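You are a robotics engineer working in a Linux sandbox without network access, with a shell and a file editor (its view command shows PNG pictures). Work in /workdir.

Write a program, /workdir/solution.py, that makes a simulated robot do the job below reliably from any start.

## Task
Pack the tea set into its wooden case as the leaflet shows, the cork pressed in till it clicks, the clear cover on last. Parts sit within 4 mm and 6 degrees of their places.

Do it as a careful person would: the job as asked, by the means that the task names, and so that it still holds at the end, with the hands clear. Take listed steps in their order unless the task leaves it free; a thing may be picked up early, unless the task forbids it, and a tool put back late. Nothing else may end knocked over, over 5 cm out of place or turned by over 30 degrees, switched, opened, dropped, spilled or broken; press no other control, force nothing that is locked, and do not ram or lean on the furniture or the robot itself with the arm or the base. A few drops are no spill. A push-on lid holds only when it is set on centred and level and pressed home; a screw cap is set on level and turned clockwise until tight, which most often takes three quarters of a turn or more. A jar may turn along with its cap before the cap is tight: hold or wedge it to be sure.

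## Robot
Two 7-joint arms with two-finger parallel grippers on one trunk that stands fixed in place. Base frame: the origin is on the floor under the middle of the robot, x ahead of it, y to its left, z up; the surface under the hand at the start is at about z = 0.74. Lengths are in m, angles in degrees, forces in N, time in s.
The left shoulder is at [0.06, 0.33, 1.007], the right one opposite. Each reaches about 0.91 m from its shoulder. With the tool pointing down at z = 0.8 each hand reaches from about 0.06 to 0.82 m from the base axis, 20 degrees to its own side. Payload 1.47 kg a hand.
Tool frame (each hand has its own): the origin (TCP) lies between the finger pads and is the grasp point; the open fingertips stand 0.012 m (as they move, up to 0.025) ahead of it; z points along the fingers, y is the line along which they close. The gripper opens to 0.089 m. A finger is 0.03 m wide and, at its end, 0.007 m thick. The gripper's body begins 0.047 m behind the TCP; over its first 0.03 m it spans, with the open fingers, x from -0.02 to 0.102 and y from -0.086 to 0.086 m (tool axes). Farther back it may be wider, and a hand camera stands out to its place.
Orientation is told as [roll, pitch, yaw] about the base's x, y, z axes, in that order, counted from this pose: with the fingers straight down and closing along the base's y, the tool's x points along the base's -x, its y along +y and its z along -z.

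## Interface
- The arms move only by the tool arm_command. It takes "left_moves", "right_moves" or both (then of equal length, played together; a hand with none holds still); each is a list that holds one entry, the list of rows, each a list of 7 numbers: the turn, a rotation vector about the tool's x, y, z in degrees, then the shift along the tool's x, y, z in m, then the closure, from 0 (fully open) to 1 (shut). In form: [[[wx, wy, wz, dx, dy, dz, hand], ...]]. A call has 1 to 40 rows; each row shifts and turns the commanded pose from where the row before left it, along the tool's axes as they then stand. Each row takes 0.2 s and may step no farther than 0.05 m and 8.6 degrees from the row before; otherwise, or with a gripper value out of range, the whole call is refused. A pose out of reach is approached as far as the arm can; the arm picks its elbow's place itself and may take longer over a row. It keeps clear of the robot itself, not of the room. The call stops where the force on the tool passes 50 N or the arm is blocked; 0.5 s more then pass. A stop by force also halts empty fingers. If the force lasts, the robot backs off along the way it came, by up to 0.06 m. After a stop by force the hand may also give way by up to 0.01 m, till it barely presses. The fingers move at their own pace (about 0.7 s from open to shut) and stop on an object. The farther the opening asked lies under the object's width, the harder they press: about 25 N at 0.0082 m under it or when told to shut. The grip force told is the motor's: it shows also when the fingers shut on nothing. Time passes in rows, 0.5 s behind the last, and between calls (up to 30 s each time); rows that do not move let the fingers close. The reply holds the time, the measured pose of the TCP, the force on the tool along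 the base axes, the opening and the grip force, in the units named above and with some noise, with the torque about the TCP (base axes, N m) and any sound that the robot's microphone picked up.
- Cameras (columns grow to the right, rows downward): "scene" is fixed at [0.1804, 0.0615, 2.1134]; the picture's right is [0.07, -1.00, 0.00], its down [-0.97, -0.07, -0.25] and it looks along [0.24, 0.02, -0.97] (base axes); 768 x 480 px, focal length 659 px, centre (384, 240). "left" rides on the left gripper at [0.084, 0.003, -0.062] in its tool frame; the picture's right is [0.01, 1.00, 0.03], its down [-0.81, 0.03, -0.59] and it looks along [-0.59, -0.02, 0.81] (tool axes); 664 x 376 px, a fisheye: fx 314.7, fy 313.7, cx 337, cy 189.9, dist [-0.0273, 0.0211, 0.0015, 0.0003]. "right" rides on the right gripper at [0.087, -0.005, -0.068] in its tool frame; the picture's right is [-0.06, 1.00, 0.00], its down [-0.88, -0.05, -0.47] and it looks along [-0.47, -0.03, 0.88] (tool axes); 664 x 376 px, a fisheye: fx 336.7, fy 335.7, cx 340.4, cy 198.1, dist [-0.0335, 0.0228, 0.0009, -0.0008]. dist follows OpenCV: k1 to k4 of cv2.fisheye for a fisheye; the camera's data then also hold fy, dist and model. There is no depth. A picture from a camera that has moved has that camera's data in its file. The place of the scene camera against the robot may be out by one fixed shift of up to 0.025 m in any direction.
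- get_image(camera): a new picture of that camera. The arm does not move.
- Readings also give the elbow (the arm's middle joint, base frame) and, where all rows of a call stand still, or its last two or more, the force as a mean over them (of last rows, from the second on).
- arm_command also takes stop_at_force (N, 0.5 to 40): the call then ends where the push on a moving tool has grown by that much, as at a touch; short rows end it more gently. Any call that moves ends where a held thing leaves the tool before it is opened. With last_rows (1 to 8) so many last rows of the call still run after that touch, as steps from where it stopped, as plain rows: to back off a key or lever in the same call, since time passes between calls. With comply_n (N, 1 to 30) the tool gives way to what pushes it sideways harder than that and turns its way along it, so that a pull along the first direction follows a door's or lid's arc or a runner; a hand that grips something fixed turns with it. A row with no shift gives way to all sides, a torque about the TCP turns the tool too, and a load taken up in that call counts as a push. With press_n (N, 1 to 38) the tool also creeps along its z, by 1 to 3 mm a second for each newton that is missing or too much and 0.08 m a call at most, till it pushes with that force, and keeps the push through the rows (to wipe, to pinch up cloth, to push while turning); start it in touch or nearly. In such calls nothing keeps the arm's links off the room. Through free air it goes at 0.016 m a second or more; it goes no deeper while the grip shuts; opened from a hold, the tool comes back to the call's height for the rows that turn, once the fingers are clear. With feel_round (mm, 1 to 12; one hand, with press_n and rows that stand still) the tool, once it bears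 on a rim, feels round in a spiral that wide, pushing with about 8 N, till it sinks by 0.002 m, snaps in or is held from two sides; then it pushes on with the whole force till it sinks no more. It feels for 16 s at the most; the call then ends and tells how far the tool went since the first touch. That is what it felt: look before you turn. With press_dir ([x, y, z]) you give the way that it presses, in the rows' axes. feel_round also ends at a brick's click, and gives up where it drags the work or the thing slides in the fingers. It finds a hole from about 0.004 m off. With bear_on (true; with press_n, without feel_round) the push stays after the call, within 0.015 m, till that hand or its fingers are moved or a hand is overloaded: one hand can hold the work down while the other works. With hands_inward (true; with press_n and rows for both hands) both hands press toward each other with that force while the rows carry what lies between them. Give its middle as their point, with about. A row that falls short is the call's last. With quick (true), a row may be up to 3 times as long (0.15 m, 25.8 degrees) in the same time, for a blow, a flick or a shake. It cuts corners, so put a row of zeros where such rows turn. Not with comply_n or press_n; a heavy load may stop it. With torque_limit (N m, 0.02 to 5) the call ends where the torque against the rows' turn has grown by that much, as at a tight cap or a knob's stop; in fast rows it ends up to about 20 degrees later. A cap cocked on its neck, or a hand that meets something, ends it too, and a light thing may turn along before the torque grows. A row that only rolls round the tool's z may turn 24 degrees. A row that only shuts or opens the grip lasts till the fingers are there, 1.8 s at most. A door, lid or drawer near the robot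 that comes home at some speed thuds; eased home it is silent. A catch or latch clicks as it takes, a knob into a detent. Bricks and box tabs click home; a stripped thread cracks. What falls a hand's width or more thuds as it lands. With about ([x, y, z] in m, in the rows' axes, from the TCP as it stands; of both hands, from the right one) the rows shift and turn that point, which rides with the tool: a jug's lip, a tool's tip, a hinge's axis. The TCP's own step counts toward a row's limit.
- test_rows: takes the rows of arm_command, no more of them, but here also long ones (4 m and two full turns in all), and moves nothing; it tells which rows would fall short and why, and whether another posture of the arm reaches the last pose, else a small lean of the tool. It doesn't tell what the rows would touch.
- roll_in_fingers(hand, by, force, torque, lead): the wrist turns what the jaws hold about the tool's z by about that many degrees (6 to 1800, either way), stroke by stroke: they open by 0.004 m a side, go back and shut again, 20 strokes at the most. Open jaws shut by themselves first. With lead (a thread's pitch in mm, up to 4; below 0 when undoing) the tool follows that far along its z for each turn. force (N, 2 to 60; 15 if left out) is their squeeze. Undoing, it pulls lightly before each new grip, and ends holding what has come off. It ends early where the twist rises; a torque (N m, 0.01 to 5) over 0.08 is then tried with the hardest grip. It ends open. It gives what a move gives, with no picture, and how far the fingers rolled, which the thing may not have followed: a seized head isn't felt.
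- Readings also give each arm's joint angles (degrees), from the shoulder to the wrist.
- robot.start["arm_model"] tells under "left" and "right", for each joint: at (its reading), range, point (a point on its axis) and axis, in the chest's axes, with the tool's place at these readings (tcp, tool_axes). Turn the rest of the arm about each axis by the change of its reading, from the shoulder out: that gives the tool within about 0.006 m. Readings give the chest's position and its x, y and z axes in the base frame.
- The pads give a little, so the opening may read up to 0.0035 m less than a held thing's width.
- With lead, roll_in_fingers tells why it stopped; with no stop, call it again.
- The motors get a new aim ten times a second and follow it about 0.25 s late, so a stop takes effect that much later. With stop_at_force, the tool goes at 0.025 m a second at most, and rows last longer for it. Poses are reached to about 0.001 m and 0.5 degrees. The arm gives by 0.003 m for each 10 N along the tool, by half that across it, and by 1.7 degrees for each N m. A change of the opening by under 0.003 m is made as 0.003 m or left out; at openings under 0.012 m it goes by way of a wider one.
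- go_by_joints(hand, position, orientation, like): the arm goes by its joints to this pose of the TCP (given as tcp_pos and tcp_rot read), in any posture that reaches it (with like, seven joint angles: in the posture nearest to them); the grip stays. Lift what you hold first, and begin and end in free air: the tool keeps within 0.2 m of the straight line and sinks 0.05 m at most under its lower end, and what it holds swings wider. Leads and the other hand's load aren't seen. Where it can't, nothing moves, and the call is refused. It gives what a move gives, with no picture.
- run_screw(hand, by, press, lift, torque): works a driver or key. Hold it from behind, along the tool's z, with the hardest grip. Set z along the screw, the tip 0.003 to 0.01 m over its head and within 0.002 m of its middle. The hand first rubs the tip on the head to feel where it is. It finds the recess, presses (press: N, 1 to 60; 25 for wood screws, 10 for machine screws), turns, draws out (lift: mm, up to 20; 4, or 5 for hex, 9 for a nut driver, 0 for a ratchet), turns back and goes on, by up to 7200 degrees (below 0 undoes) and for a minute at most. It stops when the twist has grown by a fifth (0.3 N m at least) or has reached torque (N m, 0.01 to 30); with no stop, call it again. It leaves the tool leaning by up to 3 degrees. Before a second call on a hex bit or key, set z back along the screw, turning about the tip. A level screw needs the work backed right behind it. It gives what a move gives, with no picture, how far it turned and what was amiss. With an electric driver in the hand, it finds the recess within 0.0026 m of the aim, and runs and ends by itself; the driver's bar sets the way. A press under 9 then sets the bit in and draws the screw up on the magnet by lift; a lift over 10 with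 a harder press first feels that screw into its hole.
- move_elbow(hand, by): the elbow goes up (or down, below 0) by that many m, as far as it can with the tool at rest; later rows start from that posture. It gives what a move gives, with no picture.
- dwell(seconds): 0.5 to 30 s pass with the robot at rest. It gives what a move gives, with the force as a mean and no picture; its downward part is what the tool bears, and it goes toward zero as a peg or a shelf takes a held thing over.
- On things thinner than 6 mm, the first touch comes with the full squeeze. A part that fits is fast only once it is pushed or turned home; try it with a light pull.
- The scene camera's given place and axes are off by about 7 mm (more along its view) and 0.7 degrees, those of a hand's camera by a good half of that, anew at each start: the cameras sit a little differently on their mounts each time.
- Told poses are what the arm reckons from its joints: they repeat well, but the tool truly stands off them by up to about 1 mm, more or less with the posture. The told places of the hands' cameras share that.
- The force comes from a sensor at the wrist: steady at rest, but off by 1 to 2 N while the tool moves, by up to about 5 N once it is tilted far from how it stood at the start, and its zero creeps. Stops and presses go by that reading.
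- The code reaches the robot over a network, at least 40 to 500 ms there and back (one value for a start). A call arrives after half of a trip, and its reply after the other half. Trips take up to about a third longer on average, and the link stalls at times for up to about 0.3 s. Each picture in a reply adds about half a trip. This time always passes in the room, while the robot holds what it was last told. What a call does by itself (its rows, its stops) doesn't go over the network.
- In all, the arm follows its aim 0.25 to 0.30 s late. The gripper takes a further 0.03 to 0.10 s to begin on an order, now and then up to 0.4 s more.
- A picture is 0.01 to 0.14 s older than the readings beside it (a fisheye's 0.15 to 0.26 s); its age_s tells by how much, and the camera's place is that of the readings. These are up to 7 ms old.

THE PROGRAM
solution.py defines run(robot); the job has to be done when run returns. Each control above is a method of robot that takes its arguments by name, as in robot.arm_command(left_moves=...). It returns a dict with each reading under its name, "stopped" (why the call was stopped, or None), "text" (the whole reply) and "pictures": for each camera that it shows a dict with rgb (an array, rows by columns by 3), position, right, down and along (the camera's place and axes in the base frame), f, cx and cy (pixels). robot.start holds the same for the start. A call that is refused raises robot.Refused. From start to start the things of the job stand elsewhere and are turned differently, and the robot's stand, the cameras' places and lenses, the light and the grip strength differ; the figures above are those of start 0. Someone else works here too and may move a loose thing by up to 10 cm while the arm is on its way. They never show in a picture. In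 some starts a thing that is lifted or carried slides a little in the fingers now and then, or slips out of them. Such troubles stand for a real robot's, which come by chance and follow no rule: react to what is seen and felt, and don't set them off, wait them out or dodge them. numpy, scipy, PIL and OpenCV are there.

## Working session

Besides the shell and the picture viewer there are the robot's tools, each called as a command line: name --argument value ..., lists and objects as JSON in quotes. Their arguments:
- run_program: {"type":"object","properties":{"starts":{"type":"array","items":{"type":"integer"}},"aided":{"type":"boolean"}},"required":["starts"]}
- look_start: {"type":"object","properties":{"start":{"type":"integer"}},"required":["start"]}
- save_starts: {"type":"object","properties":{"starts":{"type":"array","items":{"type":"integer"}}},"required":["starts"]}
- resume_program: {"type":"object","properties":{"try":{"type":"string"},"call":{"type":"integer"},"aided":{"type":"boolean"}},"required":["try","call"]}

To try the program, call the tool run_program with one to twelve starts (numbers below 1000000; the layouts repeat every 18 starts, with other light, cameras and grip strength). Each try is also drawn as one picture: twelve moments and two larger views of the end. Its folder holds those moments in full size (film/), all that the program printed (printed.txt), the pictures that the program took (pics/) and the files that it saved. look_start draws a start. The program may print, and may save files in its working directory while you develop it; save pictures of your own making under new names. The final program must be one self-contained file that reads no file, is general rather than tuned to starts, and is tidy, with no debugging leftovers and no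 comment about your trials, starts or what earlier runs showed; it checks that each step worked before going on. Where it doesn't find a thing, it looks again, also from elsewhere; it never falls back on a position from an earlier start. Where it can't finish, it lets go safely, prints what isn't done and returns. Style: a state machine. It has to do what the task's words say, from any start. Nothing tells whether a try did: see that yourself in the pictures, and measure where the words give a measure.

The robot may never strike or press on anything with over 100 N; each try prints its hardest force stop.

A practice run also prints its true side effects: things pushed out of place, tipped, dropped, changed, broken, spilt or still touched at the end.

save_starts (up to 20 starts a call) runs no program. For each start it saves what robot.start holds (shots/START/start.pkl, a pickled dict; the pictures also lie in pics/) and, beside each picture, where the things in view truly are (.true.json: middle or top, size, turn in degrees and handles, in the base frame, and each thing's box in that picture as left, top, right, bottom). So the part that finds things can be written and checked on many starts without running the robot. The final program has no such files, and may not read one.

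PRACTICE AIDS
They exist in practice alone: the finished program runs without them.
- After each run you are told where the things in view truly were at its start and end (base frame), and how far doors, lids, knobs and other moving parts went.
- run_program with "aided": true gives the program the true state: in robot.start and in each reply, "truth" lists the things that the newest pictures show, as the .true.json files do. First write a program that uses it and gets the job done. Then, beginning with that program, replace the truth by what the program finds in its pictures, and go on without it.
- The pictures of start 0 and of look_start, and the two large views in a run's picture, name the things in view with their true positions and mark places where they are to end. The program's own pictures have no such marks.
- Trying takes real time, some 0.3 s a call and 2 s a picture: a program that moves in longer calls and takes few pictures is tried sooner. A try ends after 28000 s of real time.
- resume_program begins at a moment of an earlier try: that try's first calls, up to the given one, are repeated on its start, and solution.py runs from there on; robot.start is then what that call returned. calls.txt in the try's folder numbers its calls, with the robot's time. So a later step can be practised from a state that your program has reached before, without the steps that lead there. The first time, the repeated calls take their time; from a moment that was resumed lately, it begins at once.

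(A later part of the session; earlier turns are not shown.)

```bash
cd /workdir; cat src/h_pack.py
```

```text
# ---------------------------------------------------------------- the state machine

@dataclass(eq=False)
class Step:
    kind: Kind
    seat: tuple             # in the case, seen from its label: x to the right, y to the back
    yaw: float = 0.0
    on: Kind = None         # the part that it is centred on
    entry: float = 0.0      # how far above its seat it can first touch something
    thing: Thing = None     # the part that was put there
    done: bool = False
    attempts: int = 0


def leaflet_steps():
    back, front = CELL / 2, -CELL / 2
    return [Step(LONG, (0, 0, FLOOR), entry=23),
            *(Step(SHORT, (side * CELL / 2, 0, FLOOR), 90, entry=28) for side in (1, -1)),
            Step(CADDY, (CELL, back, FLOOR)), Step(FROG, (0, back, FLOOR)), Step(MUG, (-CELL, back, FLOOR)),
            Step(CORK, (CELL, back, 52.5), on=CADDY, entry=8), Step(INFUSER, (-CELL, back, 24), on=MUG, entry=30),
            Step(LID, (-CELL, back, 58), on=INFUSER, entry=8),
            *(Step(CUP, (column * CELL, front, FLOOR)) for column in (0, 1, -1)),
            Step(COVER, (0, 0, FLOOR), entry=23)]


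class Packer:
    """Each state is a method that returns the next state, or raises Trouble to go to recover."""

    TABLE_GUESS, SURVEY_HEIGHT, HOVER = 0.74, 1.0, 0.06
    MOST_ATTEMPTS, MOST_SETBACKS, MOST_SURVEYS = 6, 16, 4
    NUDGES = (0, 0, 1, -1, 0.5, -0.5, 1.8, -1.8)    # mm to the side, for each try at a seat

    def __init__(self, robot):
        self.robot = robot
        self.hands = [Hand(robot, side) for side in ("left", "right")]
        self.steps = leaflet_steps()
        self.things, self.views = [], []
        self.case = self.table = None
        self.hand = self.watcher = None
        self.watcher_offset = np.zeros(3)
        self.step = self.part = self.grasp = None
        self.giver = None       # the grasp of a hand that holds the part out to the other
        self.origin = None      # where the part was taken from
        self.reviewed = False
        self.surveys = self.tries = self.setbacks = 0

    def run(self):
        state = self.survey
        while state:
            note("state", state.__name__, self.part.kind.name if self.part else "")
            try:
                state = state()
            except (Trouble, self.robot.Refused) as trouble:
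                note("TROUBLE", state.__name__, trouble)
                print(f"Setback in {state.__name__}: {trouble}.")
                self.setbacks += 1
                state = None if state == self.finish else self.recover
        missing = [step.kind.name for step in self.steps if not step.done]
        print("Not done: " + ", ".join(missing) + "." if missing else "The tea set is packed.")

    # ---- helpers

    @property
    def others(self):
        return [thing for thing in self.things if thing is not self.part]

    @property
    def packed(self):
        return [step.thing for step in self.steps if step.thing]

    @property
    def seating(self):
        """Whether the part is on its way to its seat."""
        return self.grasp.spot is None

    def missing(self):
        kinds = [step.kind for step in leaflet_steps()]
        for thing in self.things:
            if thing.kind in kinds:
                kinds.remove(thing.kind)
        return kinds

    def use(self, hand):
        for other in self.hands:
            if other is not hand:
                other.park()
        if hand.twist > 60 and hand.held is None:
            hand.park()
        self.hand, self.watcher = hand, None

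    def look_from(self, x, y, pitch):
        hand = self.hand
        direction, distance = hand.bearing(np.array([x, y]))
        distance = np.clip(distance, 0.3, 0.62 - 0.004 * pitch)
        position = transform(pose((*hand.shoulder[:2], self.SURVEY_HEIGHT), direction), (distance, 0, 0))
        hand.travel(hand.facing(position, pitch), self.SURVEY_HEIGHT)
        hand.play([hand.aim])
        return hand.look()

    def look_at(self, position):
        return [self.look_from(position[0], position[1] + aside, 10) for aside in (0.07, -0.07)]

    def move_over(self, goal):
        """Travels to the goal, as low as the things on the way allow."""
        hand, table = self.hand, self.case.position[2]
        points = hand_points(hand.opening)[::3]
        if hand.held is not None:
            points = np.r_[points, transform(scaled(hand.held, self.part.mm), self.part.kind.skin)]
        solids = [solid for thing in (self.things if hand.held is None else self.others) for solid in thing.solids()]
        lean = max(tilt_of(tool @ FINGERS_DOWN) for tool in (hand.aim, goal))
        for z in np.arange(table + 0.08 + min(lean, 90) * 2 * MM, table + 0.3, 0.01):
            swept = np.concatenate([transform(tool, points) for tool in hand.arc(goal, z)])
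            if swept[:, 2].min() > table + 0.066 and clearance(swept, solids) > 0.012:
                break
        hand.travel(goal, max(z, min(goal[2, 3], hand.aim[2, 3])))

    def seat_of(self, step):
        seat = self.case.pose @ pose(np.array(step.seat) * self.case.mm, step.yaw)
        for below in self.packed:
            if below.kind is step.on:
                seat[:2, 3] += (1 if step.kind is CORK else 0.6) * (below.position - seat[:3, 3])[:2]
        return seat

    def misfit(self, step):
        """How far the step's part is from its seat, as a share of what is allowed."""
        miss = step_between(self.seat_of(step), step.thing.pose)
        turn = abs(wrapped(miss[5], step.kind.period)) * (step.kind.period > 15)
        return max(length(miss[:2]) / (4 * MM), turn / 6)

    def place(self, spot):
        return self.seat_of(self.step) if spot is None else spot

    def plan(self, part, spot, limit=np.inf):
        grasp = plan_grasp(self.hands, part, self.place(spot), self.others, limit)
        return grasp and replace(grasp, spot=spot)

    def free_spots(self):
        """A few poses on the table, near both arms, where there is room for the part."""
        part = self.part
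        solids = [solid for thing in self.others for solid in thing.solids()]
        yaws = (0,) if part.kind.grip_turn == 15 else range(0, 180, 30)
        spots = [self.case.pose @ pose(shift, yaw) for yaw in yaws
                 for shift in block(np.arange(-0.3, 0.31, 0.02), np.arange(-0.26, 0.2, 0.02), (0,))]
        spots.sort(key=lambda spot: max(hand.bearing(spot[:3, 3])[1] for hand in self.hands))
        free = (spot for spot in spots
                if (transform(spot, 0.6 * part.mm * part.kind.corners)[:, :2] @ self.table[:, :2].T + self.table[:, 2]).max() < 0
                and clearance(transform(spot, part.mm * part.kind.skin), solids) > (0.015 if part.kind is COVER else 0.035))
        return list(islice(free, 4))

    def goal(self):
        """Where the part is to end."""
        return self.place(self.grasp.spot) @ pose(yaw=self.grasp.spin)

    def put_pose(self, height=0.0):
        """The tool's pose with the part at a height over its goal."""
        return raised(self.goal() @ pose((0, self.NUDGES[self.tries] * MM, 0)), height) @ inverse(self.hand.held)

    def above_place(self):
        return self.hand.tool[2, 3] - self.put_pose()[2, 3]

    def move_case(self, place):
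        """Takes note of the case's new place; what is packed in it goes along."""
        change = standing(place, self.case.position[2]) @ inverse(self.case.pose)
        for thing in [self.case] + self.packed:
            thing.pose = change @ thing.pose

    def follow_case(self, view):
        """Measures the case anew. Tells whether it is still about where it was."""
        place, found = measure(self.case, [view], self.things, (3, 3, 0.2, 0.03, 0.03, 0.7))
        if found.support > 0.8 and found.count > 60:
            self.move_case(place)
        note("target case", np.round(found.x * np.r_[[1000] * 3, 1, 1, 1], 1), round(found.support, 2), found.count)
        return found.support > 0.45

    def side_view(self):
        view = self.watcher.look()
        view.tool = shifted(view.tool, self.watcher_offset)
        return view

    def sight(self):
        """Measures the part's seat, and how the part sits in the fingers. Tells whether the seat is there."""
        part, hand, view = self.part, self.hand, self.hand.look()
        part.pose = view.tool @ hand.held
        if self.seating:
            if not self.follow_case(view):
                return False
            for below in [thing for thing in self.packed if thing.kind is self.step.on]:
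                place, found = measure(below, [view], self.things, (2, 2, 0.2, 0, 0, 0))
                if found.support > 0.75 and found.count > 25:
                    below.pose = standing(place, below.position[2])
                note("target", below.kind.name, np.round(found.x[:3] * 1000, 1), round(found.support, 2), found.count)
        others, stages = self.others, [([view], (2, 0.3, 1, 0.1, 3, 0.2))]
        if self.watcher:
            side = self.watcher.look()
            self.watcher_offset = arm_offset(side, view, part)
            side.tool = shifted(side.tool, self.watcher_offset)
            others.append(gripper(view.tool, view.opening))
            stages = [([side], (3, 0, 3, 0, 4, 0)), ([view, side], (1, 0.3, 0.5, 0.1, 0.5, 0.2))]
        for views, spread in stages:
            place, found = measure(part.bare() if self.watcher else part, views, others, spread, view.tool @ pose((0, 0, 0.015)))
            if found.support > GOOD_FIT:
                part.pose, hand.held = place, inverse(view.tool) @ place
            note("held", np.round(found.x * np.r_[[1000] * 3, 1, 1, 1], 1), round(found.support, 2), found.count)
        return True

    # ---- states

    def survey(self):
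        """Looks over the whole table with both hands, from other places each time."""
        self.views = views = []
        ahead, aside, _ = transform(pose(yaw=130 * self.surveys), (0.07 * bool(self.surveys), 0, 0))
        self.surveys += 1
        for hand in self.hands:
            self.use(hand)
            outward = np.sign(hand.shoulder[1])
            for x, y, pitch, opening in ((0.40, 0.22, 10, 1), (0.47, 0.35, 20, 0.02), (0.60, 0.30, 5, 1),
                                         (0.57, 0.06, 0, 1), (0.45, 0.04, 20, 0.02)):
                hand.set_opening(opening, wait=False)
                views.append(self.look_from(x + ahead, 0.12 + outward * (y + aside), pitch))
            if not self.things:
                calibrate_on_fingers(hand, blended([view for view in views if view.hand is hand]))
        return self.take_stock if self.things else self.calibrate

    def calibrate(self):
        views = self.views
        case = find_case(views, self.TABLE_GUESS)
        for hand in reversed(self.hands):
            self.use(hand)
            hand.set_opening(0.06, wait=False)
            direction, distance = hand.bearing(case.position)
            position = transform(pose((*hand.shoulder[:2], case.position[2] + 0.17), direction), (min(distance, 0.68), 0, 0))
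            for turn in (-40, -160, -280):
                hand.travel(pose(position, direction + turn) @ FINGERS_DOWN, position[2] + 0.02)
                views.append(hand.look())
        learn_colour("table", case.points(lathe((150, 0), (175, 0), (200, 0))), views)
        learn_colour("brown", case.points(lathe((20, FLOOR), (40, FLOOR))), views)
        blends = {hand: blended([view for view in views if view.hand is hand]) for hand in self.hands}
        found = calibrate_on_case(case, views, blends)
        note("case", round(found.support, 2), round(case.mm / MM, 3))
        if found.support < 0.6:
            raise Trouble("the case does not show clearly")
        self.case, self.things = case, [case] + find_leaflet(views, case)
        return self.take_stock

    def take_stock(self):
        case, views = self.case, self.views
        found = find_parts(self.missing(), Chart(views, case.position, (0.4, 0.65), 2.5 * MM), case, self.things)
        self.things += found
        dividers = [thing for thing in found if thing.kind in DIVIDERS]
        if len(dividers) > 1:
            middle = np.mean([thing.position for thing in dividers], axis=0)
            self.things.append(Thing(REST, pose((*middle[:2], case.position[2]), yaw_of(dividers[0].pose)), case.mm))
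        if not self.step:
            self.table = faces(np.concatenate([thing.points(thing.kind.corners)[:, :2] for thing in self.things]))
        for thing in found:
            if thing.kind is CADDY:
                learn_colour("red", thing.points(lathe((21, 45))), views)
            if thing.kind is LONG:
                learn_colour("tan", thing.points(block(range(-90, 91, 5), (0,), (24,))), views)
        note("found", len(self.things), hands={h.side: (h.mount, h.white, h.palette) for h in self.hands})
        return self.survey if self.missing() and self.surveys < 3 else self.choose

    def choose(self):
        """Picks the part and the grasp for the first step that is not done."""
        self.step = step = next((step for step in self.steps if not step.done), None)
        if not step or step.attempts >= self.MOST_ATTEMPTS or self.surveys > self.MOST_SURVEYS:
            return self.finish
        loose = [thing for thing in self.things if thing.kind is step.kind and thing not in self.packed]
        parts = [step.thing] if step.thing else [thing for thing in loose if thing.home is not None] or loose
        if not parts:
            return self.survey
        spot = None
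        if step.kind is COVER and not self.reviewed:
            if parts[0].upright and not overlap(parts[0], self.case):
                return self.review
            spot = parts[0].home
        step.attempts += 1
        plans = []
        for self.part in parts:
            grasp = self.plan(self.part, spot) if tilt_of(self.part.pose) < 70 else None
            plans.append((grasp.cost if grasp else np.inf, self.part, grasp))
        cost, self.part, self.grasp = min(plans, key=lambda plan: plan[0])
        note("plan", self.part.kind.name, round(cost, 1))
        return self.approach if cost < 12 else self.choose_stopover

    def choose_stopover(self):
        """Looks for a free spot on the table from which the part is easier to pack."""
        limit = self.grasp.cost if self.grasp else np.inf
        for spot in self.free_spots():
            first = self.plan(self.part, spot, limit)
            second = first and self.plan(replace(self.part, pose=spot), None, limit - first.cost)
            if second:
                self.grasp, limit = first, first.cost + second.cost
        note("stopover", limit, self.grasp and not self.seating)
        return self.approach if self.grasp else self.choose_handover

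    def choose_handover(self):
        """Plans how one hand lifts a part that has fallen over, and the other takes it from there."""
        for spot in [None] + self.free_spots() if tilt_of(self.part.pose) > 45 else []:
            self.grasp = plan_handover(self.hands, self.part, self.place(spot), self.others)
            if self.grasp:
                self.grasp.then.spot = spot
                return self.approach
        raise Trouble(f"no hand can bring the {self.part.kind.name} to its place")

    def approach(self):
        self.use(self.grasp.hand)
        self.hand.set_opening(self.grasp.opening, wait=False)
        self.move_over(backed(self.part.pose @ self.grasp.hold, self.HOVER))
        return self.locate

    def locate(self):
        """Measures the part from above, and again from just over it in case it was being moved."""
        part, hand, hold = self.part, self.hand, self.grasp.hold
        top = -transform(inverse(hold), part.kind.corners * part.mm)[:, 2].min()
        least, steady = (GOOD_FIT, 2 * MM) if part.upright else (FAIR_FIT, 4 * MM)
        for within in (8 * MM, steady):
            views, expected = [hand.look()], part.pose
            if part.kind is FROG and part.upright:
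                part.pose = facing_pose(part, views, self.others)
            place, found = measure_at_rest(part, views, self.others)
            moved = length((place - expected)[:3, 3])
            if found.support < least or moved > within:
                note("LOST", round(found.support, 2), found.count, round(moved / MM, 1))
                raise Trouble(f"the {part.kind.name} is not where it was")
            part.pose = place
            note("locate", round(found.support, 2), found.count, round(moved / MM, 1))
            if abs(yaw_of(inverse(expected) @ place)) > 8:
                return self.choose
            hand.go(hand.eased(backed(place @ hold, top + 0.026 + within))[0])
        return self.pick

    def search(self):
        """Looks for a part that someone has moved on the table."""
        part = self.part
        self.hand.set_opening(FULL_OPENING, wait=False)
        chart = Chart(self.look_at(part.position), part.position, (0.22, 0.22), 2.5 * MM)
        found = find_parts([part.kind], chart, self.case, self.others)
        note("SEARCH", len(found))
        if not found:
            return self.search_fallen
        part.pose = found[0].pose
        return self.choose

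    def search_fallen(self):
        """Looks from three sides for a part that may lie anywhere and any way up."""
        part, hand = self.part, self.hand
        hand.set_opening(FULL_OPENING, wait=False)
        position = np.r_[part.middle()[:2], self.case.position[2] + part.kind.height * part.mm + 0.13]
        solids, views = solids_near(self.others, position), []
        for roll in sorted((-120, 0, 120), reverse=bool(hand.roll > 0)):
            tool = pose(position, hand.bearing(position)[0] + roll - 180) @ FINGERS_DOWN
            free = clearance(transform(tool, hand_points(FULL_OPENING)), solids) > 0.02
            self.move_over(tool if free else at_height(tool, self.SURVEY_HEIGHT))
            views.append(hand.look())
        self.follow_case(views[-1])
        self.step.thing = None
        guesses = [guess for guess in (self.seat_of(self.step), part.home) if guess is not None]
        place = find_fallen(part.kind, Chart(views, position, (0.2, 0.2), 3 * MM), self.case, self.others, guesses)
        note("FALLEN", place is not None, round(find_fallen.fits[0][0], 2))
        if place is None:
            self.things, self.part = self.others, None
            return self.survey
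        part.pose = place
        note("check fallen")
        return self.choose

    def search_case(self):
        """Looks for the case after someone has moved it."""
        case = self.case
        self.use(self.hand)
        views = self.look_at(case.position)
        guess = find_case(views, case.position[2]).pose
        self.move_case(pose(guess[:3, 3], yaw_of(case.pose) + wrapped(yaw_of(inverse(case.pose) @ guess), 180)))
        place, found = measure(case, views, self.things, (6, 6, 0, 0, 0, 3))
        self.move_case(place)
        self.step.attempts += 1
        note("CASE SEARCH", found.support)
        if found.support < GOOD_FIT or self.step.attempts > self.MOST_ATTEMPTS:
            raise Trouble("the case does not show clearly")
        return self.carry

    def pick(self):
        """Grips the part and lifts it. Beside a fallen one, the fingers first feel for what it lies on."""
        part, hand, grasp = self.part, self.hand, self.grasp
        goal = hand.eased(part.pose @ grasp.hold)[0]
        if part.home is None:
            part.home = part.pose
        if hand.feel(backed(goal, 2 * MM if grasp.then else 0), 6, 5 * MM):
            raise Trouble(f"the fingers met something at the {part.kind.name}")
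        if grasp.then and hand.feel(backed(goal, -5 * MM), 3, 0.6 * MM):
            hand.go(backed(hand.aim, MM))
        hand.set_opening(0)
        note("grip", round(hand.opening / part.mm, 1), hand.force)
        if hand.opening < 2 * MM or abs(hand.opening - grasp.width) > 4.5 * MM:
            raise Trouble(f"the fingers missed the {part.kind.name}")
        hand.held, hand.clicked = as_gripped(hand.tool, part.pose, grasp.hold), False
        if self.giver:
            giver, self.giver = self.giver, None
            giver.hand.let_go(giver.opening, 2 * self.HOVER)
            self.origin = part.home
            self.use(hand)
            return self.carry
        self.origin, self.step.thing, self.reviewed = part.pose, None, False
        hand.go(hand.eased(raised(hand.aim, 0.03))[0], shift=0.01)
        return self.offer if grasp.then else self.carry

    def offer(self):
        """Holds a fallen part out to the other hand, which takes it the right way up."""
        giver, part = self.hand, self.part
        giver.travel(self.grasp.spot @ inverse(giver.held), self.SURVEY_HEIGHT)
        part.pose = giver.tool @ giver.held
        self.giver, self.grasp = self.grasp, self.grasp.then
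        self.hand = hand = self.grasp.hand
        hand.set_opening(self.grasp.opening, wait=False)
        hand.travel(backed(part.pose @ self.grasp.hold, 2.5 * self.HOVER), hand.aim[2, 3])
        hand.go(backed(part.pose @ self.grasp.hold, self.HOVER))
        return self.pick

    def carry(self):
        hand, part = self.hand, self.part
        self.tries = 0
        self.move_over(self.put_pose(part.kind.hover))
        part.pose = hand.tool @ hand.held
        if self.seating and part.kind in DIVIDERS:
            self.watcher = next(other for other in self.hands if other is not hand)
            self.watcher.set_opening(FULL_OPENING, wait=False)
            self.watcher.travel(lookout(self.watcher, hand, part, self.others), self.SURVEY_HEIGHT - 0.04)
        return self.aim

    def aim(self):
        hand = self.hand
        if not self.sight():
            return self.search_case
        if not self.seating:
            hand.go(hand.eased(self.put_pose(0.035))[0])
            return self.lower
        if self.part.kind is not COVER:
            hand.go(self.put_pose(max(self.step.entry, 28 * (not self.step.on)) * self.case.mm + 0.007))
            self.sight()
        if self.watcher:
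            return self.hook_in
        hand.go(self.put_pose(self.above_place() - 2 * MM))
        return self.lower

    def back_off(self):
        note("BLOCKED", round(self.above_place() / MM, 1))
        self.hand.go(raised(self.hand.aim, self.part.kind.hover - self.above_place()), shift=0.008)
        if self.tries + 1 == len(self.NUDGES):
            raise Trouble(f"the {self.part.kind.name} does not go in")
        self.tries += 1
        return self.aim

    def hook_in(self):
        """Dips the divider's near end into its slot and draws it up to the wall, so the far end clears."""
        hand, mm = self.hand, self.case.mm
        half = self.part.kind.halves[0] * mm
        sense = np.sign(hand.held[0, 0])
        corner = hand.held @ pose((sense * half, 0, 0), 90 - 90 * sense)
        ends = transform(hand.held, ((-half, 0, 0), (half, 0, 0)))

        def station(height, along, dip, aside=0.0):
            swing, slope = np.degrees(np.array((aside, dip)) * MM / (2 * half))
            return (self.put_pose((WALL_TOP - FLOOR) * mm + height * MM)
                    @ corner @ pose((along * MM, 0, 0), swing, slope) @ inverse(corner))

        def reach(goal, shift):
            touched = hand.feel(goal, 2, shift * MM)
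            aside = (transform(inverse(goal) @ hand.tool, ends) - ends)[:, 1]
            note("hook", bool(touched), np.round(step_between(goal, hand.tool) * np.r_[[1000] * 3, 1, 1, 1], 1), np.round(aside / MM, 1), hand.force)
            return not touched

        if not (reach(station(2, -1.5, 7), 2) and reach(station(-4.5, -1.5, 7), 0.6)):
            return self.back_off
        for aside in (0, 1.3, -1.3):
            reach(station(-4.5, 0.9, 7, aside), 1)
            if reach(station(-7, 0.7, 0, aside), 0.35):
                return self.lower
        return self.back_off

    def lower(self):
        hand = self.hand
        entry = self.step.entry * self.case.mm * self.seating
        touched = False
        for height, shift in ((entry + 3 * MM, 5 * MM), (entry - 6 * MM, MM), (3 * MM, 2 * MM), (-4 * MM, 0.8 * MM)):
            if not touched and -5 * MM < height < self.above_place():
                touched = hand.feel(at_height(hand.aim, self.put_pose(height)[2, 3]), 4, shift)
                note("lower", touched, np.round(step_between(self.put_pose(), hand.tool) * np.r_[[1000] * 3, 1, 1, 1], 1), hand.force)
        return self.back_off if self.above_place() > (4 if entry else 10) * MM else self.release

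    def release(self):
        self.part.pose = self.goal()
        self.hand.let_go(self.grasp.loose, self.HOVER)
        return self.check

    def check(self):
        """Measures where the part came to stand. One that is too far off is taken up again."""
        step, part, views = self.step, self.part, [self.hand.look()]
        if self.seating:
            self.follow_case(views[0])
        if self.watcher:
            views.append(self.side_view())
        part.pose = self.goal()
        place, found = measure_at_rest(part, views, self.others)
        if found.support < GOOD_FIT:
            raise Trouble(f"the {part.kind.name} does not stand where it was put")
        part.pose = place
        note("check", np.round(found.x * np.r_[[1000] * 3, 1, 1, 1], 1), round(found.support, 2), found.count)
        if self.seating:
            step.thing = part
            guided = part.kind in DIVIDERS or part.kind is COVER
            if self.misfit(step) < (0.85 if guided or step.attempts > 2 else 0.55):
                if part.kind is CORK:
                    return self.press
                step.done = True
            else:
                note("MISFIT", self.misfit(step))
        return self.choose

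    def press(self):
        """Pushes the cork home with the shut fingers, until it is heard to click."""
        hand, cork = self.hand, self.part
        top = pose(cork.points((0, 0, CORK.height)), yaw_of(hand.aim @ FINGERS_DOWN)) @ FINGERS_DOWN
        over = hand.eased(raised(top, fingertip(0) + 8 * MM))[0]
        hand.set_opening(0)
        hand.go(over, shift=0.02)
        if not hand.feel(raised(over, -15 * MM), 4, 2 * MM):
            raise Trouble("the cork is not under the fingers")
        hand.push(40)
        note("pushed", np.round(hand.tool[:3, 3] / MM, 1), hand.force, hand.clicked)
        hand.go(hand.eased(raised(over, 0.04))[0], shift=0.01)
        self.step.done = hand.clicked
        return self.choose

    def review(self):
        """Before the cover goes on, checks that everything still sits in its place."""
        self.part = None
        self.use(min(self.hands, key=lambda hand: hand.bearing(self.case.position)[1] - 0.2 * (hand is self.hand)))
        self.hand.set_opening(FULL_OPENING, wait=False)
        views = []
        for x in (-50, 50):
            self.move_over(self.hand.facing(self.case.points((x, 10, 160))))
            views.append(self.hand.look())
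        self.follow_case(views[-1])
        for step in self.steps[:-1]:
            place, found = measure_at_rest(step.thing, views, self.things)
            if found.support > GOOD_FIT and found.count > 30:
                step.thing.pose = place
            step.done = found.support > 0.3 and (step.kind is CORK or self.misfit(step) < 0.9)
            note("review", step.kind.name, round(found.support, 2), found.count, round(self.misfit(step), 2), "" if step.done else "UNDONE")
        self.reviewed = True
        return self.choose

    def recover(self):
        """After a setback: puts back what the hand holds, or draws back and looks again."""
        if self.giver:
            taker, self.grasp, self.hand, self.giver = self.grasp, self.giver, self.giver.hand, None
            taker.hand.let_go(taker.opening, 2 * self.HOVER)
        hand, part = self.hand, self.part
        if self.setbacks > self.MOST_SETBACKS or self.surveys > self.MOST_SURVEYS:
            return self.finish
        if not part:
            return self.survey
        if hand.held is not None:
            self.use(hand)
            self.grasp = replace(self.grasp, spot=self.origin, spin=0)
            return self.carry
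        shut = hand.closure == 1
        if shut:
            part.pose = pose((*hand.tool[:2, 3], self.case.position[2]))
        hand.let_go(hand.opening + 12 * MM * shut, self.HOVER)
        self.use(hand)
        return self.search if part.home is None else self.search_fallen

    def finish(self):
        hand = self.hand
        if hand.held is not None:
            hand.held = None
            hand.feel(at_height(hand.aim, self.case.position[2]), 4, 3 * MM)
            hand.let_go(self.grasp.loose, self.HOVER)
        self.use(hand)
        hand.park()


def run(robot):
    Packer(robot).run()
```

```bash
cd /workdir; cat src/a_head.py src/d_hand.py
```

```text
"""Packs the tea set into its wooden case, step by step as the leaflet shows.

The hand cameras are calibrated on the fingers and on the case. Parts are found by colour and
shape, then measured by fitting their outlines. A state machine (Packer) takes each part through
locate, pick, carry, set down and check, and goes back a state where a check fails.

Poses are 4 x 4 matrices in the base frame. A part's origin is the middle of its underside.
Shapes are given in mm for a case 230 mm long; the set's real scale is measured.
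"""
from contextlib import suppress
from copy import copy
from dataclasses import dataclass, replace
from functools import cached_property
from itertools import islice, product

import cv2
import numpy as np
from scipy.ndimage import gaussian_filter1d, grey_opening, map_coordinates
from scipy.spatial import ConvexHull
from scipy.spatial.transform import Rotation

MM = 0.001
UP = np.array([0.0, 0.0, 1.0])
FINGERS_DOWN = np.diag([-1.0, 1.0, -1.0, 1.0])


# ---------------------------------------------------------------- geometry

def pose(position=(0, 0, 0), yaw=0.0, pitch=0.0, roll=0.0):
    matrix = np.eye(4)
    matrix[:3, :3] = Rotation.from_euler("xyz", [roll, pitch, yaw], degrees=True).as_matrix()
    matrix[:3, 3] = position
    return matrix


def motion(step):
    """The pose for a shift (m) and a rotation vector (degrees)."""
    matrix = np.eye(4)
    matrix[:3, :3] = cv2.Rodrigues(np.radians(np.asarray(step[3:6], float)))[0]
    matrix[:3, 3] = step[:3]
    return matrix


def step_between(start, goal):
    """The shift and rotation vector, in the axes of start, that lead to goal."""
    relative = inverse(start) @ goal
    return np.r_[relative[:3, 3], Rotation.from_matrix(relative[:3, :3]).as_rotvec(degrees=True)]


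def inverse(matrix):
    return np.linalg.inv(matrix)


def transform(matrix, points):
    return np.asarray(points) @ matrix[:3, :3].T + matrix[:3, 3]


def shifted(matrix, shift):
    moved = matrix.copy()
    moved[:3, 3] += shift
    return moved


def raised(matrix, height):
    return shifted(matrix, UP * height)


def backed(tool, distance):
    return tool @ pose((0, 0, -distance))


def at_height(matrix, z):
    return raised(matrix, z - matrix[2, 3])


def scaled(matrix, factor):
    return matrix @ np.diag([factor, factor, factor, 1.0])


def yaw_of(matrix):
    return np.degrees(np.arctan2(matrix[1, 0] - matrix[0, 1], matrix[0, 0] + matrix[1, 1]))


def tilt_of(matrix):
    return np.degrees(np.arccos(np.clip(matrix[2, 2], -1, 1)))


def wrapped(angle, period=360.0):
    return (angle + period / 2) % period - period / 2


def length(vectors):
    return np.linalg.norm(vectors, axis=-1)


def unit(vectors):
    return vectors / (length(vectors)[..., None] + 1e-12)


def block(xs, ys, zs):
    return np.array(list(product(xs, ys, zs)), float)


def slab(half_x, half_y, bottom, top):
    return block((-half_x, half_x), (-half_y, half_y), (bottom, top))


def lathe(*profile, sides=48):
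    """The corners of a round solid with the given (radius, height) profile."""
    angles = np.linspace(0, 2 * np.pi, sides, endpoint=False)
    return np.concatenate([np.c_[r * np.cos(angles), r * np.sin(angles), np.full(sides, z)]
                           for r, z in profile])


def balls(*spheres):
    """The corners of the convex solid that wraps the spheres, each given as (x, y, z, radius)."""
    angles = np.radians(np.arange(-80, 81, 20))
    globe = lathe(*zip(np.cos(angles), np.sin(angles)), sides=16)
    return np.concatenate([centre + radius * globe for *centre, radius in spheres])


def mirrored(*solids):
    return [solid * (side, 1, 1) for solid in solids for side in (1, -1)]


def faces(solid):
    """The planes that bound a convex solid, as rows (normal, offset), negative inside."""
    return np.unique(ConvexHull(solid).equations.round(6), axis=0)


def placed_faces(planes, matrix, scale=1.0):
    normals = planes[:, :3] @ matrix[:3, :3].T
    return np.c_[normals, planes[:, 3] * scale - normals @ matrix[:3, 3]]


def clearance(points, solids):
    """How far the nearest of the points stays outside the solids (given by their faces)."""
    return min(((points @ s[:, :3].T + s[:, 3]).max(axis=1).min() for s in solids), default=1.0)


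# ---------------------------------------------------------------- the arms

class Trouble(Exception):
    """A step did not work."""


class Hand:
    """One arm with its gripper and its camera."""

    ROW_SHIFT, ROW_TURN = 0.04, 8.0

    def __init__(self, robot, side):
        self.robot, self.side = robot, side
        start = robot.start
        model = start["arm_model"][side]
        joints = np.array(model["point"])
        tool_z = np.array(model["tool_axes"])[2]
        self.shoulder = joints[0] + start["chest position"]
        self.stretch = length(joints[3] - joints[0]) + length(joints[4] - joints[3])
        self.wrist_back = (model["tcp"] - joints[4]) @ tool_z
        self.wrist_aside = length(np.cross(model["tcp"] - joints[4], tool_z))
        self.swing_sense, self.roll_sense = np.sign(model["axis"][0][2]), -np.sign(model["axis"][6] @ tool_z)
        self.closure = 0.0
        self.held = None        # the pose, in the tool frame, of the part that it holds
        self.clicked = False    # whether something was heard to snap in
        self.read(start)
        self.aim = self.tool
        self.told_mount = self.mount = inverse(self.tool) @ camera_pose(start["pictures"][side])
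        self.white = np.ones(3, np.float32)
        self.palette = dict(PALETTE)

    def read(self, reply):
        roll, pitch, yaw = reply[f"{self.side}_tcp_rot"]
        self.tool = pose(reply[f"{self.side}_tcp_pos"], yaw, pitch, roll) @ FINGERS_DOWN
        self.opening = reply[f"{self.side}_grip_width"]
        self.force = np.array(reply[f"{self.side}_force"])
        self.joints = reply[f"{self.side}_joint angles"]
        self.twist, self.roll = abs(self.joints[2]), self.roll_sense * self.joints[6]

    def look(self):
        return View(self, self.robot.get_image(camera=self.side)["pictures"][self.side], self.opening)

    def bearing(self, position):
        """The direction (degrees) and level distance of a position from the shoulder."""
        x, y = position[:2] - self.shoulder[:2]
        return np.degrees(np.arctan2(y, x)), np.hypot(x, y)

    def arm(self, tool):
        """The way from the shoulder to the wrist at a pose."""
        return tool[:3, 3] - self.wrist_back * tool[:3, 2] - self.shoulder

    def roll_for(self, tool):
        """About the last joint's angle at a pose; it is 180 with the camera facing the elbow."""
        arm = self.arm(tool)
        bend = unit(np.cross(arm, np.cross(arm, UP))) * np.sqrt(max(self.stretch ** 2 - arm @ arm, 0))
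        x, y, _ = (arm + bend) @ tool[:3, :3]
        return np.degrees(np.arctan2(y, x))

    def slack(self, tool):
        """How far the arm is from being stretched, and from being folded, at a pose."""
        arm = self.arm(tool)
        along = arm @ tool[:3, 2]
        span = np.hypot(length(arm - along * tool[:3, 2]) - self.wrist_aside, along)
        return self.stretch - 0.005 - span, span - 0.155

    def eased(self, tool):
        """The pose, leaning about the fingertips as little as it takes to be in reach, and that lean."""
        stretched, folded = self.slack(tool)
        if min(stretched, folded) >= 0:
            return tool, 0.0
        axis = tool[:3, :3].T @ unit(np.cross(tool[:3, 3] - self.shoulder, UP)) * (1 if stretched < 0 else -1)
        tips = pose((0, 0, 0.02))
        for lean in np.arange(0.5, 40, 0.5):
            leaning = tool @ tips @ motion(np.r_[0, 0, 0, lean * axis]) @ inverse(tips)
            if min(self.slack(leaning)) >= 0:
                return leaning, lean
        return tool, np.inf

    def play(self, poses, **options):
        """Moves through the poses, one a row. Returns why it stopped early, or None."""
        for first in range(0, len(poses), 40):
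            rows = []
            for goal in poses[first:first + 40]:
                step = step_between(self.aim, goal)
                rows.append([float(value) for value in (*step[3:], *step[:3], self.closure)])
                self.aim = goal
            reply = self.robot.arm_command(**{f"{self.side}_moves": [rows]}, **options)
            self.read(reply)
            self.clicked |= any(sound in reply["text"] for sound in ("snap", "click"))
            lag = step_between(self.aim, self.tool)
            astray = reply["stopped"] or length(lag[:3]) > 2 * MM or length(lag[3:]) > 1
            self.aim = self.tool if astray else self.aim @ motion(0.2 * lag)
            if self.held is not None and ("left the tool" in reply["text"] or self.opening < 2 * MM):
                self.held = None
                raise Trouble("the part slipped out of the fingers")
            if reply["stopped"]:
                return reply["stopped"]
        return None

    def between(self, start, goal, shift=ROW_SHIFT):
        """Poses on the straight way from start to goal, a row apart."""
        step = step_between(start, goal)
        count = int(np.ceil(max(length(step[:3]) / shift, length(step[3:]) / self.ROW_TURN, 1e-6)))
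        return [start @ motion(step * k / count) for k in range(1, count + 1)]

    def through(self, stations, shift=ROW_SHIFT):
        return [tool for start, goal in zip([self.aim] + stations, stations) for tool in self.between(start, goal, shift)]

    def go(self, *stations, shift=ROW_SHIFT):
        """Moves through free air on straight lines and comes to rest."""
        for way in (stations, stations[-1:]):
            stopped = self.play(self.through([*way, way[-1]], shift))
            miss = step_between(way[-1], self.tool)
            if stopped:
                raise Trouble(f"the {self.side} arm met something on its way")
            if length(miss[:3]) < 3 * MM and length(miss[3:]) < 2:
                return
        raise Trouble(f"the {self.side} arm does not reach")

    def feel(self, goal, force, shift):
        """Moves toward goal until it is there or touches something. Tells whether it touched."""
        return self.play(self.through([goal], shift), stop_at_force=force) is not None

    def push(self, most):
        """Bears down on what the fingers touch until it clicks, and comes back the same way.

        Under load the arm bends outward; each step makes up for that, so that nothing is shoved aside.
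        """
        rest, way = self.force, np.zeros(3)
        down = -UP - 0.35 * unit((self.tool[:3, 3] - self.shoulder) * (1, 1, 0))
        while not self.clicked and self.force[2] - rest[2] < most and length(way) < 0.06:
            step = (3 * down + 0.4 * (self.force - rest) * (1, 1, 0)) * MM
            if self.play([shifted(self.aim, step)]):
                return
            way += step
            note("push", np.round(way / MM, 1), np.round(self.tool[:3, 3] / MM, 1), self.force, self.clicked)
        self.play(self.through([shifted(self.aim, -way)], 3 * MM))

    def arc(self, goal, z):
        """Poses at height z that swing round the shoulder, the way that the last joint allows."""
        def spread_out(tool, roll):
            upright = tool @ FINGERS_DOWN
            direction, distance = self.bearing(tool[:3, 3])
            yaw = yaw_of(upright)
            lean = step_between(pose(tool[:3, 3], yaw), upright)[3:]
            expected = direction + roll - 180
            return np.r_[direction, distance, expected + wrapped(yaw - expected), lean]

        start, end = spread_out(self.aim, self.roll), spread_out(goal, self.roll_for(goal))
        change = np.abs(end - start)
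        way = np.hypot(np.radians(change[0]) * max(start[1], end[1]), change[1])
        count = int(max(way / self.ROW_SHIFT, length(change[2:]) / self.ROW_TURN) * 1.05) + 2
        poses = []
        for direction, distance, yaw, *lean in np.linspace(start, end, count):
            position = transform(pose((*self.shoulder[:2], z), direction), (distance, 0, 0))
            poses.append(self.eased(pose(position, yaw) @ motion((0, 0, 0, *lean)) @ FINGERS_DOWN)[0])
        return poses

    def travel(self, goal, z):
        """Goes to height z, swings over to the goal and goes to its height."""
        self.go(*self.arc(goal, z), self.eased(goal)[0])

    def set_opening(self, opening, wait=True):
        self.closure = float(np.clip(1 - opening / FULL_OPENING, 0, 1))
        if wait:
            self.play([self.aim] * 2)

    def let_go(self, opening, distance):
        """Opens the fingers and draws them back."""
        self.held = None
        self.set_opening(opening)
        self.go(self.eased(backed(self.aim, distance))[0], shift=0.015)

    def facing(self, position, pitch=0.0):
        """A pose with the camera on the robot's side, turned as little as the last joint allows."""
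        yaw = min(0.0, self.bearing(np.asarray(position))[0] - 20)
        return pose(position, yaw, pitch) @ FINGERS_DOWN

    def park(self):
        """Moves out of the way and untwists the upper arm, which winds up over many moves."""
        goal = self.facing(self.shoulder + (0.24, 0.14 * np.sign(self.shoulder[1]), 0.03))
        if length(goal[:3, 3] - self.tool[:3, 3]) > 0.02:
            self.travel(goal, goal[2, 3])
        if self.twist > 25:
            like = np.array([self.swing_sense * self.bearing(goal[:3, 3])[0], -40, 0, 140, 0, 80,
                             self.roll_sense * self.roll_for(goal)])
            with suppress(self.robot.Refused):
                self.read(self.robot.go_by_joints(hand=self.side, position=goal[:3, 3].tolist(), like=like.tolist(),
                                                  orientation=[0, 0, float(yaw_of(goal @ FINGERS_DOWN))]))
                self.aim = self.tool
```

```bash
cd /workdir; cat src/b_shapes.py; cat dev/mk.sh dev/hooks.py dev/x2.py dev/hk.py
```

```text
# ---------------------------------------------------------------- the parts and the gripper

@dataclass(eq=False)
class Outline:
    """Convex solids of one colour whose common silhouette is looked for.

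    Without a colour, it is the near lip of a mouth: an edge with a darker inside.
    """
    colour: str
    solids: list
    where: callable = None  # tells from x, y and z which of its points are of use


@dataclass(eq=False)
class Kind:
    name: str
    outlines: list
    bulk: list              # convex solids that block the view and the hand
    width: float = 0.0      # between the pads
    grips: tuple = ()       # (offset toward the camera, height of the fingertips, cost)
    period: int = 15        # the turn after which it looks the same
    grip_turn: int = 15     # the turn between the ways to grip it
    hover: float = 0.06     # how high over its seat (m) it is brought in
    waist: tuple = ()       # the height and width at which it is lifted when it has fallen over
    all_round: list = None  # its outlines from any side, where they differ
    opaque: list = None     # what blocks the view, where that is not its bulk

    @cached_property
    def faces(self):
        return [faces(solid) for solid in self.bulk]

    @cached_property
    def screens(self):
        return self.faces if self.opaque is None else [faces(solid) for solid in self.opaque]

    @cached_property
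    def corners(self):
        return np.concatenate(self.bulk)

    @cached_property
    def skin(self):
        """Points on its surface, close enough together to test for room."""
        if self.grip_turn == 15:
            return self.corners
        return block(*(np.linspace(-half, half, int(half / 12) + 2) for half in self.halves), (0, self.height / 2))

    @cached_property
    def height(self):
        return self.corners[:, 2].max()

    @cached_property
    def halves(self):
        return self.corners[:, :2].max(axis=0)

    @cached_property
    def radius(self):
        return length(self.corners[:, :2]).max()

    @property
    def colour(self):
        return self.outlines[0].colour


def pot(name, colour, profile, mouth, fingertips):
    outlines = [Outline(colour, [lathe(*profile)], lambda x, y, z: z > 20), Outline("", [lathe(mouth)]),
                Outline("bark", [lathe(*profile)], lambda x, y, z: z < 7)]
    radii, heights = zip(*profile)
    return Kind(name, outlines, [lathe(*profile, sides=16)], 2 * max(radii), ((0, fingertips, 0),),
                waist=(11, 2 * np.interp(23, heights, radii)))


def divider(name, half, teeth, spine, offsets):
    """A plate whose spine (bottom, top) runs through; between its teeth (from, to) lie the notches."""
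    grips = tuple((offset, fingertips, cost + extra)
                  for offset, cost in offsets for fingertips, extra in ((11, 0), (17.5, 1)))
    plate = [np.r_[slab(half, 2.5, 0.6, 27.4), slab(half - 0.6, 2.5, 0, 28)]]
    outlines = [Outline("tan", plate, lambda x, y, z: (z > 10) | (abs(x) > half - 1)),
                Outline("tan", [slab(half, 2.5, 28, 28)])]
    notched = [slab(half, 2.5, *spine)] + [block(tooth, (-2.5, 2.5), (0.1, 27.9)) for tooth in teeth]
    return Kind(name, outlines, plate, 5, grips, 180, 180, waist=(14, 28), all_round=[Outline("tan", notched)])


FLOOR, WALL_TOP, CELL = 8.5, 31.0, 67.0
GROOVE = 6.0                # how high the dividers stand in their rest
CASE = Kind("case", [Outline("bark", [slab(114.6, 81.1, 0.4, 8.4), slab(104.7, 71.2, FLOOR, 30.6)])],
            [slab(115, 81.5, 0, FLOOR)]
            + [block((-105, 105), (64.5 * s, 71.5 * s), (FLOOR, WALL_TOP)) for s in (1, -1)]
            + [block((98 * s, 105 * s), (-71.5, 71.5), (FLOOR, WALL_TOP)) for s in (1, -1)], period=180)
LONG = divider("long divider", 97.5, ((-97.5, -37), (-30, 30), (37, 97.5)), (0, 13.5),
               ((24, 0), (50, 2), (72, 4), (82, 5), (90, 6)))
SHORT = divider("short divider", 64, ((-64, -3.5), (3.5, 64)), (14.5, 28), ((26, 0), (38, 1), (52, 4)))
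DIVIDERS = (LONG, SHORT)
MUG = pot("mug", "grey", ((21, 0), (25, 2.2), (26.5, 7), (27, 14), (27.2, 30), (27.2, 44), (25.8, 46)), (23.2, 45.3), 31)
CADDY = pot("caddy", "red", ((18.5, 0), (22, 2.3), (23.4, 7), (23.8, 14), (24, 30), (24, 48), (22.7, 50)), (20, 49.3), 32)
CUP = pot("cup", "blue", ((13.3, 0), (18, 6), (22.2, 17), (24.3, 31), (24.7, 39), (23.3, 41.1)), (20.8, 40.5), 30)
FROG_BODY = balls((1.6, 8.7, 41.4, 6.4), (1.5, -0.7, 45.3, 6.8), (1.4, -7.6, 50.3, 4.9), (1.2, -16, 53.7, 0.6))
FROG_LIMBS = mirrored(balls((3.8, -8, 53.5, 2.7)), balls((9.9, -3.7, 41.7, 2.5), (10.5, -10.4, 37.7, 1)),
                      balls((9, 14.8, 39, 1), (11.4, 3.2, 44, 2.7)), balls((9, 14.8, 39, 1), (15.3, 5.6, 37.8, 1)))
FROG = Kind("frog", [Outline("bark", [lathe((16.8, 1.3), (16.8, 33))], lambda x, y, z: z < 28),
                     Outline("green", [np.concatenate(mirrored(FROG_BODY)), *FROG_LIMBS])],
            [lathe((17, 0), (17, 55), sides=16)], 33.5, ((0, 19, 0),), 360, waist=(0, 33.5))
CORK = Kind("cork", [Outline("wood", [lathe((22.85, 8), (22.85, 21))], lambda x, y, z: z < 20.9),
                     Outline("wood", [lathe((22.85, 21))])],
            [lathe((23, 8), (23, 22), sides=16), lathe((18, 0), (18, 8), sides=16)], 46, ((0, 10.5, 0),), waist=(13, 46),
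            all_round=[Outline("wood", [lathe((22.85, 8), (22.85, 21)), lathe((18, 0), (18, 8))]),
                       Outline("wood", [lathe((22.85, 21))]), Outline("wood", [lathe((18, 0))])])
INFUSER = Kind("infuser", [Outline("grey", [lathe((26.25, 39.9))]), Outline("", [lathe((19.4, 40.2))])],
               [lathe((26.2, 30), (26.2, 40), sides=16), lathe((17, 0), (19, 30), sides=16)],
               52.5, ((0, 31, 0),), waist=(11, 39),
               all_round=[Outline("grey", [lathe((26.2, 31), (26.2, 40)), lathe((18, 0), (20, 31))]),
                          Outline("", [lathe((19.4, 40.2))]), Outline("grey", [lathe((18, 0))])])
LID_BODY = [lathe((25.7, 8.2), (25.7, 11.2), (8, 16)), lathe((7, 15), (7, 24)), lathe((7, 23), (9, 26), (9, 29), (5, 31))]
LID = Kind("lid", [Outline("grey", LID_BODY)],
           [lathe((16, 0), (26, 8), (26, 11), (8, 16), sides=16), lathe((8, 16), (9, 31), sides=16)],
           17, ((0, 18, 0),), waist=(9.5, 51.4),
           all_round=[Outline("grey", LID_BODY), Outline("grey", [lathe((9, 28))]), Outline("bark", [lathe((17, 0))])])
COVER_FRAME = [bar for z, side in product(((0, 3), (88, 91)), (1, -1))
               for bar in (block((107 * side, 110 * side), (-77, 77), z), block((-110, 110), (74 * side, 77 * side), z))]
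COVER = Kind("cover", [Outline("wood", [slab(110.2, 76.7, 88, 91)]), Outline("wood", [slab(34, 7.5, 91, 113)])],
             [slab(110.2, 76.7, 0, 91), slab(35, 7.5, 91, 113)], 16, ((0, 94, 0),), 180, 180, 0.11,
             opaque=COVER_FRAME + [slab(36, 8.5, 91, 114)])
REST = Kind("divider rest", [], [slab(62, 70, 0, 13)], opaque=[])
LEAFLET = Kind("leaflet", [], [np.r_[block((-225, 225), (-10, 200), (0,)), block((-225, 225), (175, 200), (275,))]],
               opaque=[])

FULL_OPENING = 0.0888


def fingertip(opening):
    """How far the fingertips stand ahead of the TCP: the fingers swing on links of 55 mm."""
    return np.sqrt(0.055 ** 2 - (opening / 2 - 0.009) ** 2) - 0.030


def rounded_plate(half, radius, ys, end):
    angles = np.linspace(0, np.pi / 2, 5)
    edge = [(half - radius * (1 - np.cos(a)), end - radius * (1 - np.sin(a))) for a in angles] + [(half, -40)]
    return np.array([(side * x, y, z) for x, z in edge for side in (1, -1) for y in ys])


# One finger, in mm from the middle of its tip's inner edge.
FINGER = [rounded_plate(15.7, 4.8, (2.15, 6.9), 0), rounded_plate(15.0, 4.1, (0, 2.15), -1.7),
          block((-10, 10), (6.9, 13.9), (-40, -14.3))]
KNUCKLE = np.r_[block((-20, 20), (1, 16), (-31,)), block((-20, 20), (-25, 44), (-62, -90))]
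CAMERA_BODY = block((0.02, 0.06, 0.112), (-0.025, 0, 0.025), (-0.045, -0.09))
WRIST = lathe((0.04, -0.11), (0.045, -0.18), (0.05, -0.25), sides=8)


def both_fingers(solids, opening):
    """Solids of one finger, for both fingers in the tool frame."""
    root = np.array([0, opening / 2, fingertip(opening)])
    return [(solid * MM + root) * (1, side, 1) for side in (1, -1) for solid in solids]


def hand_points(opening):
    """Points on the surface of the gripper in the tool frame, to test for room."""
    across = np.linspace(-1, 1, 9)
    finger = [block(15.5 * across, (0, 3.5, 7), (0, -7, -14, -24)), block(10 * across, (10.5, 14), (-13, -22, -31)),
              block(20 * across[::2], (18,), (-33,)), block(20 * across[::2], (31,), (-48,)),
              block(20 * across[::2], (44,), (-60, -90))]
    return np.concatenate(both_fingers(finger, opening) + [CAMERA_BODY, WRIST])


@dataclass(eq=False)
class Thing:
    kind: Kind
    pose: np.ndarray
    mm: float               # the length of one of its shape's millimetres
    home: np.ndarray = None  # where it stood when the fingers first went for it

    @property
    def position(self):
        return self.pose[:3, 3]

    @property
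    def upright(self):
        return tilt_of(self.pose) < 0.01

    def points(self, points):
        return transform(self.pose, np.asarray(points, float) * self.mm)

    def bare(self):
        """The thing with its whole silhouette as its only outline."""
        return replace(self, kind=replace(self.kind, outlines=[Outline(self.kind.colour, self.kind.bulk)]))

    def middle(self):
        return self.points((0, 0, self.kind.height / 2))

    def all_round(self):
        """The thing with the outlines that hold from any side."""
        return replace(self, kind=replace(self.kind, outlines=self.kind.all_round or self.kind.outlines))

    def solids(self):
        return [placed_faces(planes, self.pose, self.mm) for planes in self.kind.faces]

    def screens(self):
        return [placed_faces(planes, self.pose, self.mm) for planes in self.kind.screens]


cd /workdir && cat src/*.py dev/hooks.py $@ > solution.py && python3 -m py_compile solution.py && wc -l solution.py


# ---- development hooks (not part of the final program)
import pickle as _pk, sys as _sys, time as _time, traceback as _tb
_LOG = []; _CAP = 700
class _Spy:
    def __init__(self, robot):
        self._r = robot; self.start = robot.start; self.Refused = robot.Refused; self.truth = robot.start.get('truth'); self.n = 0
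    def __getattr__(self, name):
        f = getattr(self._r, name)
        def call(**kw):
            if self.n > _CAP: raise RuntimeError('call cap')
            r = f(**kw); self.n += 1
            st = [x.name for x in _tb.extract_stack()[:-1]]
            st = st[len(st) - st[::-1].index('run'):]
            e = {k: v for k, v in r.items() if k not in ('pictures',)}
            e.update(call=name, n=self.n, stack=st, kw={k: (v if 'moves' not in k else len(v[0])) for k, v in kw.items()}, cpu=_time.process_time())
            if r.get('pictures'): e['pics'] = {c: {k: v for k, v in p.items() if k != 'rgb'} for c, p in r['pictures'].items()}
            h = _sys._getframe(1).f_locals.get('self')
            if hasattr(h, 'side'): e['aim'] = h.aim.copy(); e['side'] = h.side
            if 'truth' in r: self.truth = r['truth']
            if name != 'get_image': e.pop('truth', None)
            _LOG.append(e)
            return r
        return call
def note(*a, **k):
    p = _sys._getframe(1).f_locals.get('self')
    if hasattr(p, 'things'):
        k['world'] = [(t.kind.name, t.pose.copy(), t.mm) for t in p.things]; k['part'] = p.things.index(p.part) if p.part in p.things else None
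    if 'things' in k: k['things'] = [(t.kind.name, t.pose.copy(), t.mm) for t in k['things']]
    _LOG.append({'call': 'note', 'text': ' '.join(str(x) for x in a), **k})
_run = run
def run(robot):
    np.set_printoptions(suppress=True, precision=4, linewidth=200)
    try:
        _run(_Spy(robot))
    except Exception:
        x = _sys.exc_info(); print('EXC', repr(x[1]), [(f.name, f.lineno) for f in _tb.extract_tb(x[2])[3:]])
    finally:
        s = {k: v for k, v in robot.start.items() if k != 'pictures'}
        s['pics'] = {c: {k: v for k, v in p.items() if k != 'rgb'} for c, p in robot.start['pictures'].items()}
        _pk.dump((s, _LOG), open('log.pkl', 'wb'))
_CAP = 260
def _run(robot):
    p = Packer(robot); p.steps = p.steps[:3] + p.steps[-1:]; p.MOST_ATTEMPTS = 3; p.run()
"""hook-in attempts: per station T/F, near and far end heights, along; case shift after"""
from lg import *
from collections import Counter
C=Counter();rows=[]
for d in sorted(sum([glob.glob('/workdir/runs/'+p+'*/log.pkl') for p in sys.argv[1].split(',')],[])):
    cur=None
    for n,t,x,err,name,e in notes(d[:-8]):
        if x.startswith('state hook_in'): cur=dict(n=n,name=name,st=[],res='ok',run=d.split('/')[-2])
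        elif cur and x.startswith('hook'): cur['st'].append((x.split()[1]=='True',[float(v) for v in re.findall(r'-?\d+\.?\d*',x)]))
        elif cur and x.startswith('BLOCKED'): cur['res']='B%.0f'%float(x.split()[1])
        elif cur and x.startswith('target case'):
            sh=[float(v) for v in re.findall(r'-?\d+\.?\d*',x)];cur['shift']=(sh[0],sh[1],sh[5]);rows.append(cur);cur=None
for c in rows:
    pat=''.join('T' if t else '.' for t,_ in c['st']);C[c['name'][:2],pat,c['res'][0]]+=1
    if len(sys.argv)>2 and re.search(sys.argv[2],pat): print(c['run'][1:].replace('_start',':'),c['name'][:2],pat,c['res'],'shift',c['shift'],' '.join('(%.1f z%.1f p%.1f)'%(v[0],v[2],v[4]) for t,v in c['st'][2:4]))
print(sorted(C.items()))
for k,i in (('lo',0),('sh',1)): print(k,'shift when clean',np.percentile([abs(c['shift'][i]) for c in rows if c['name'][:2]==k and not any(t for t,_ in c['st'])],[0,25,50,75,100]))
```

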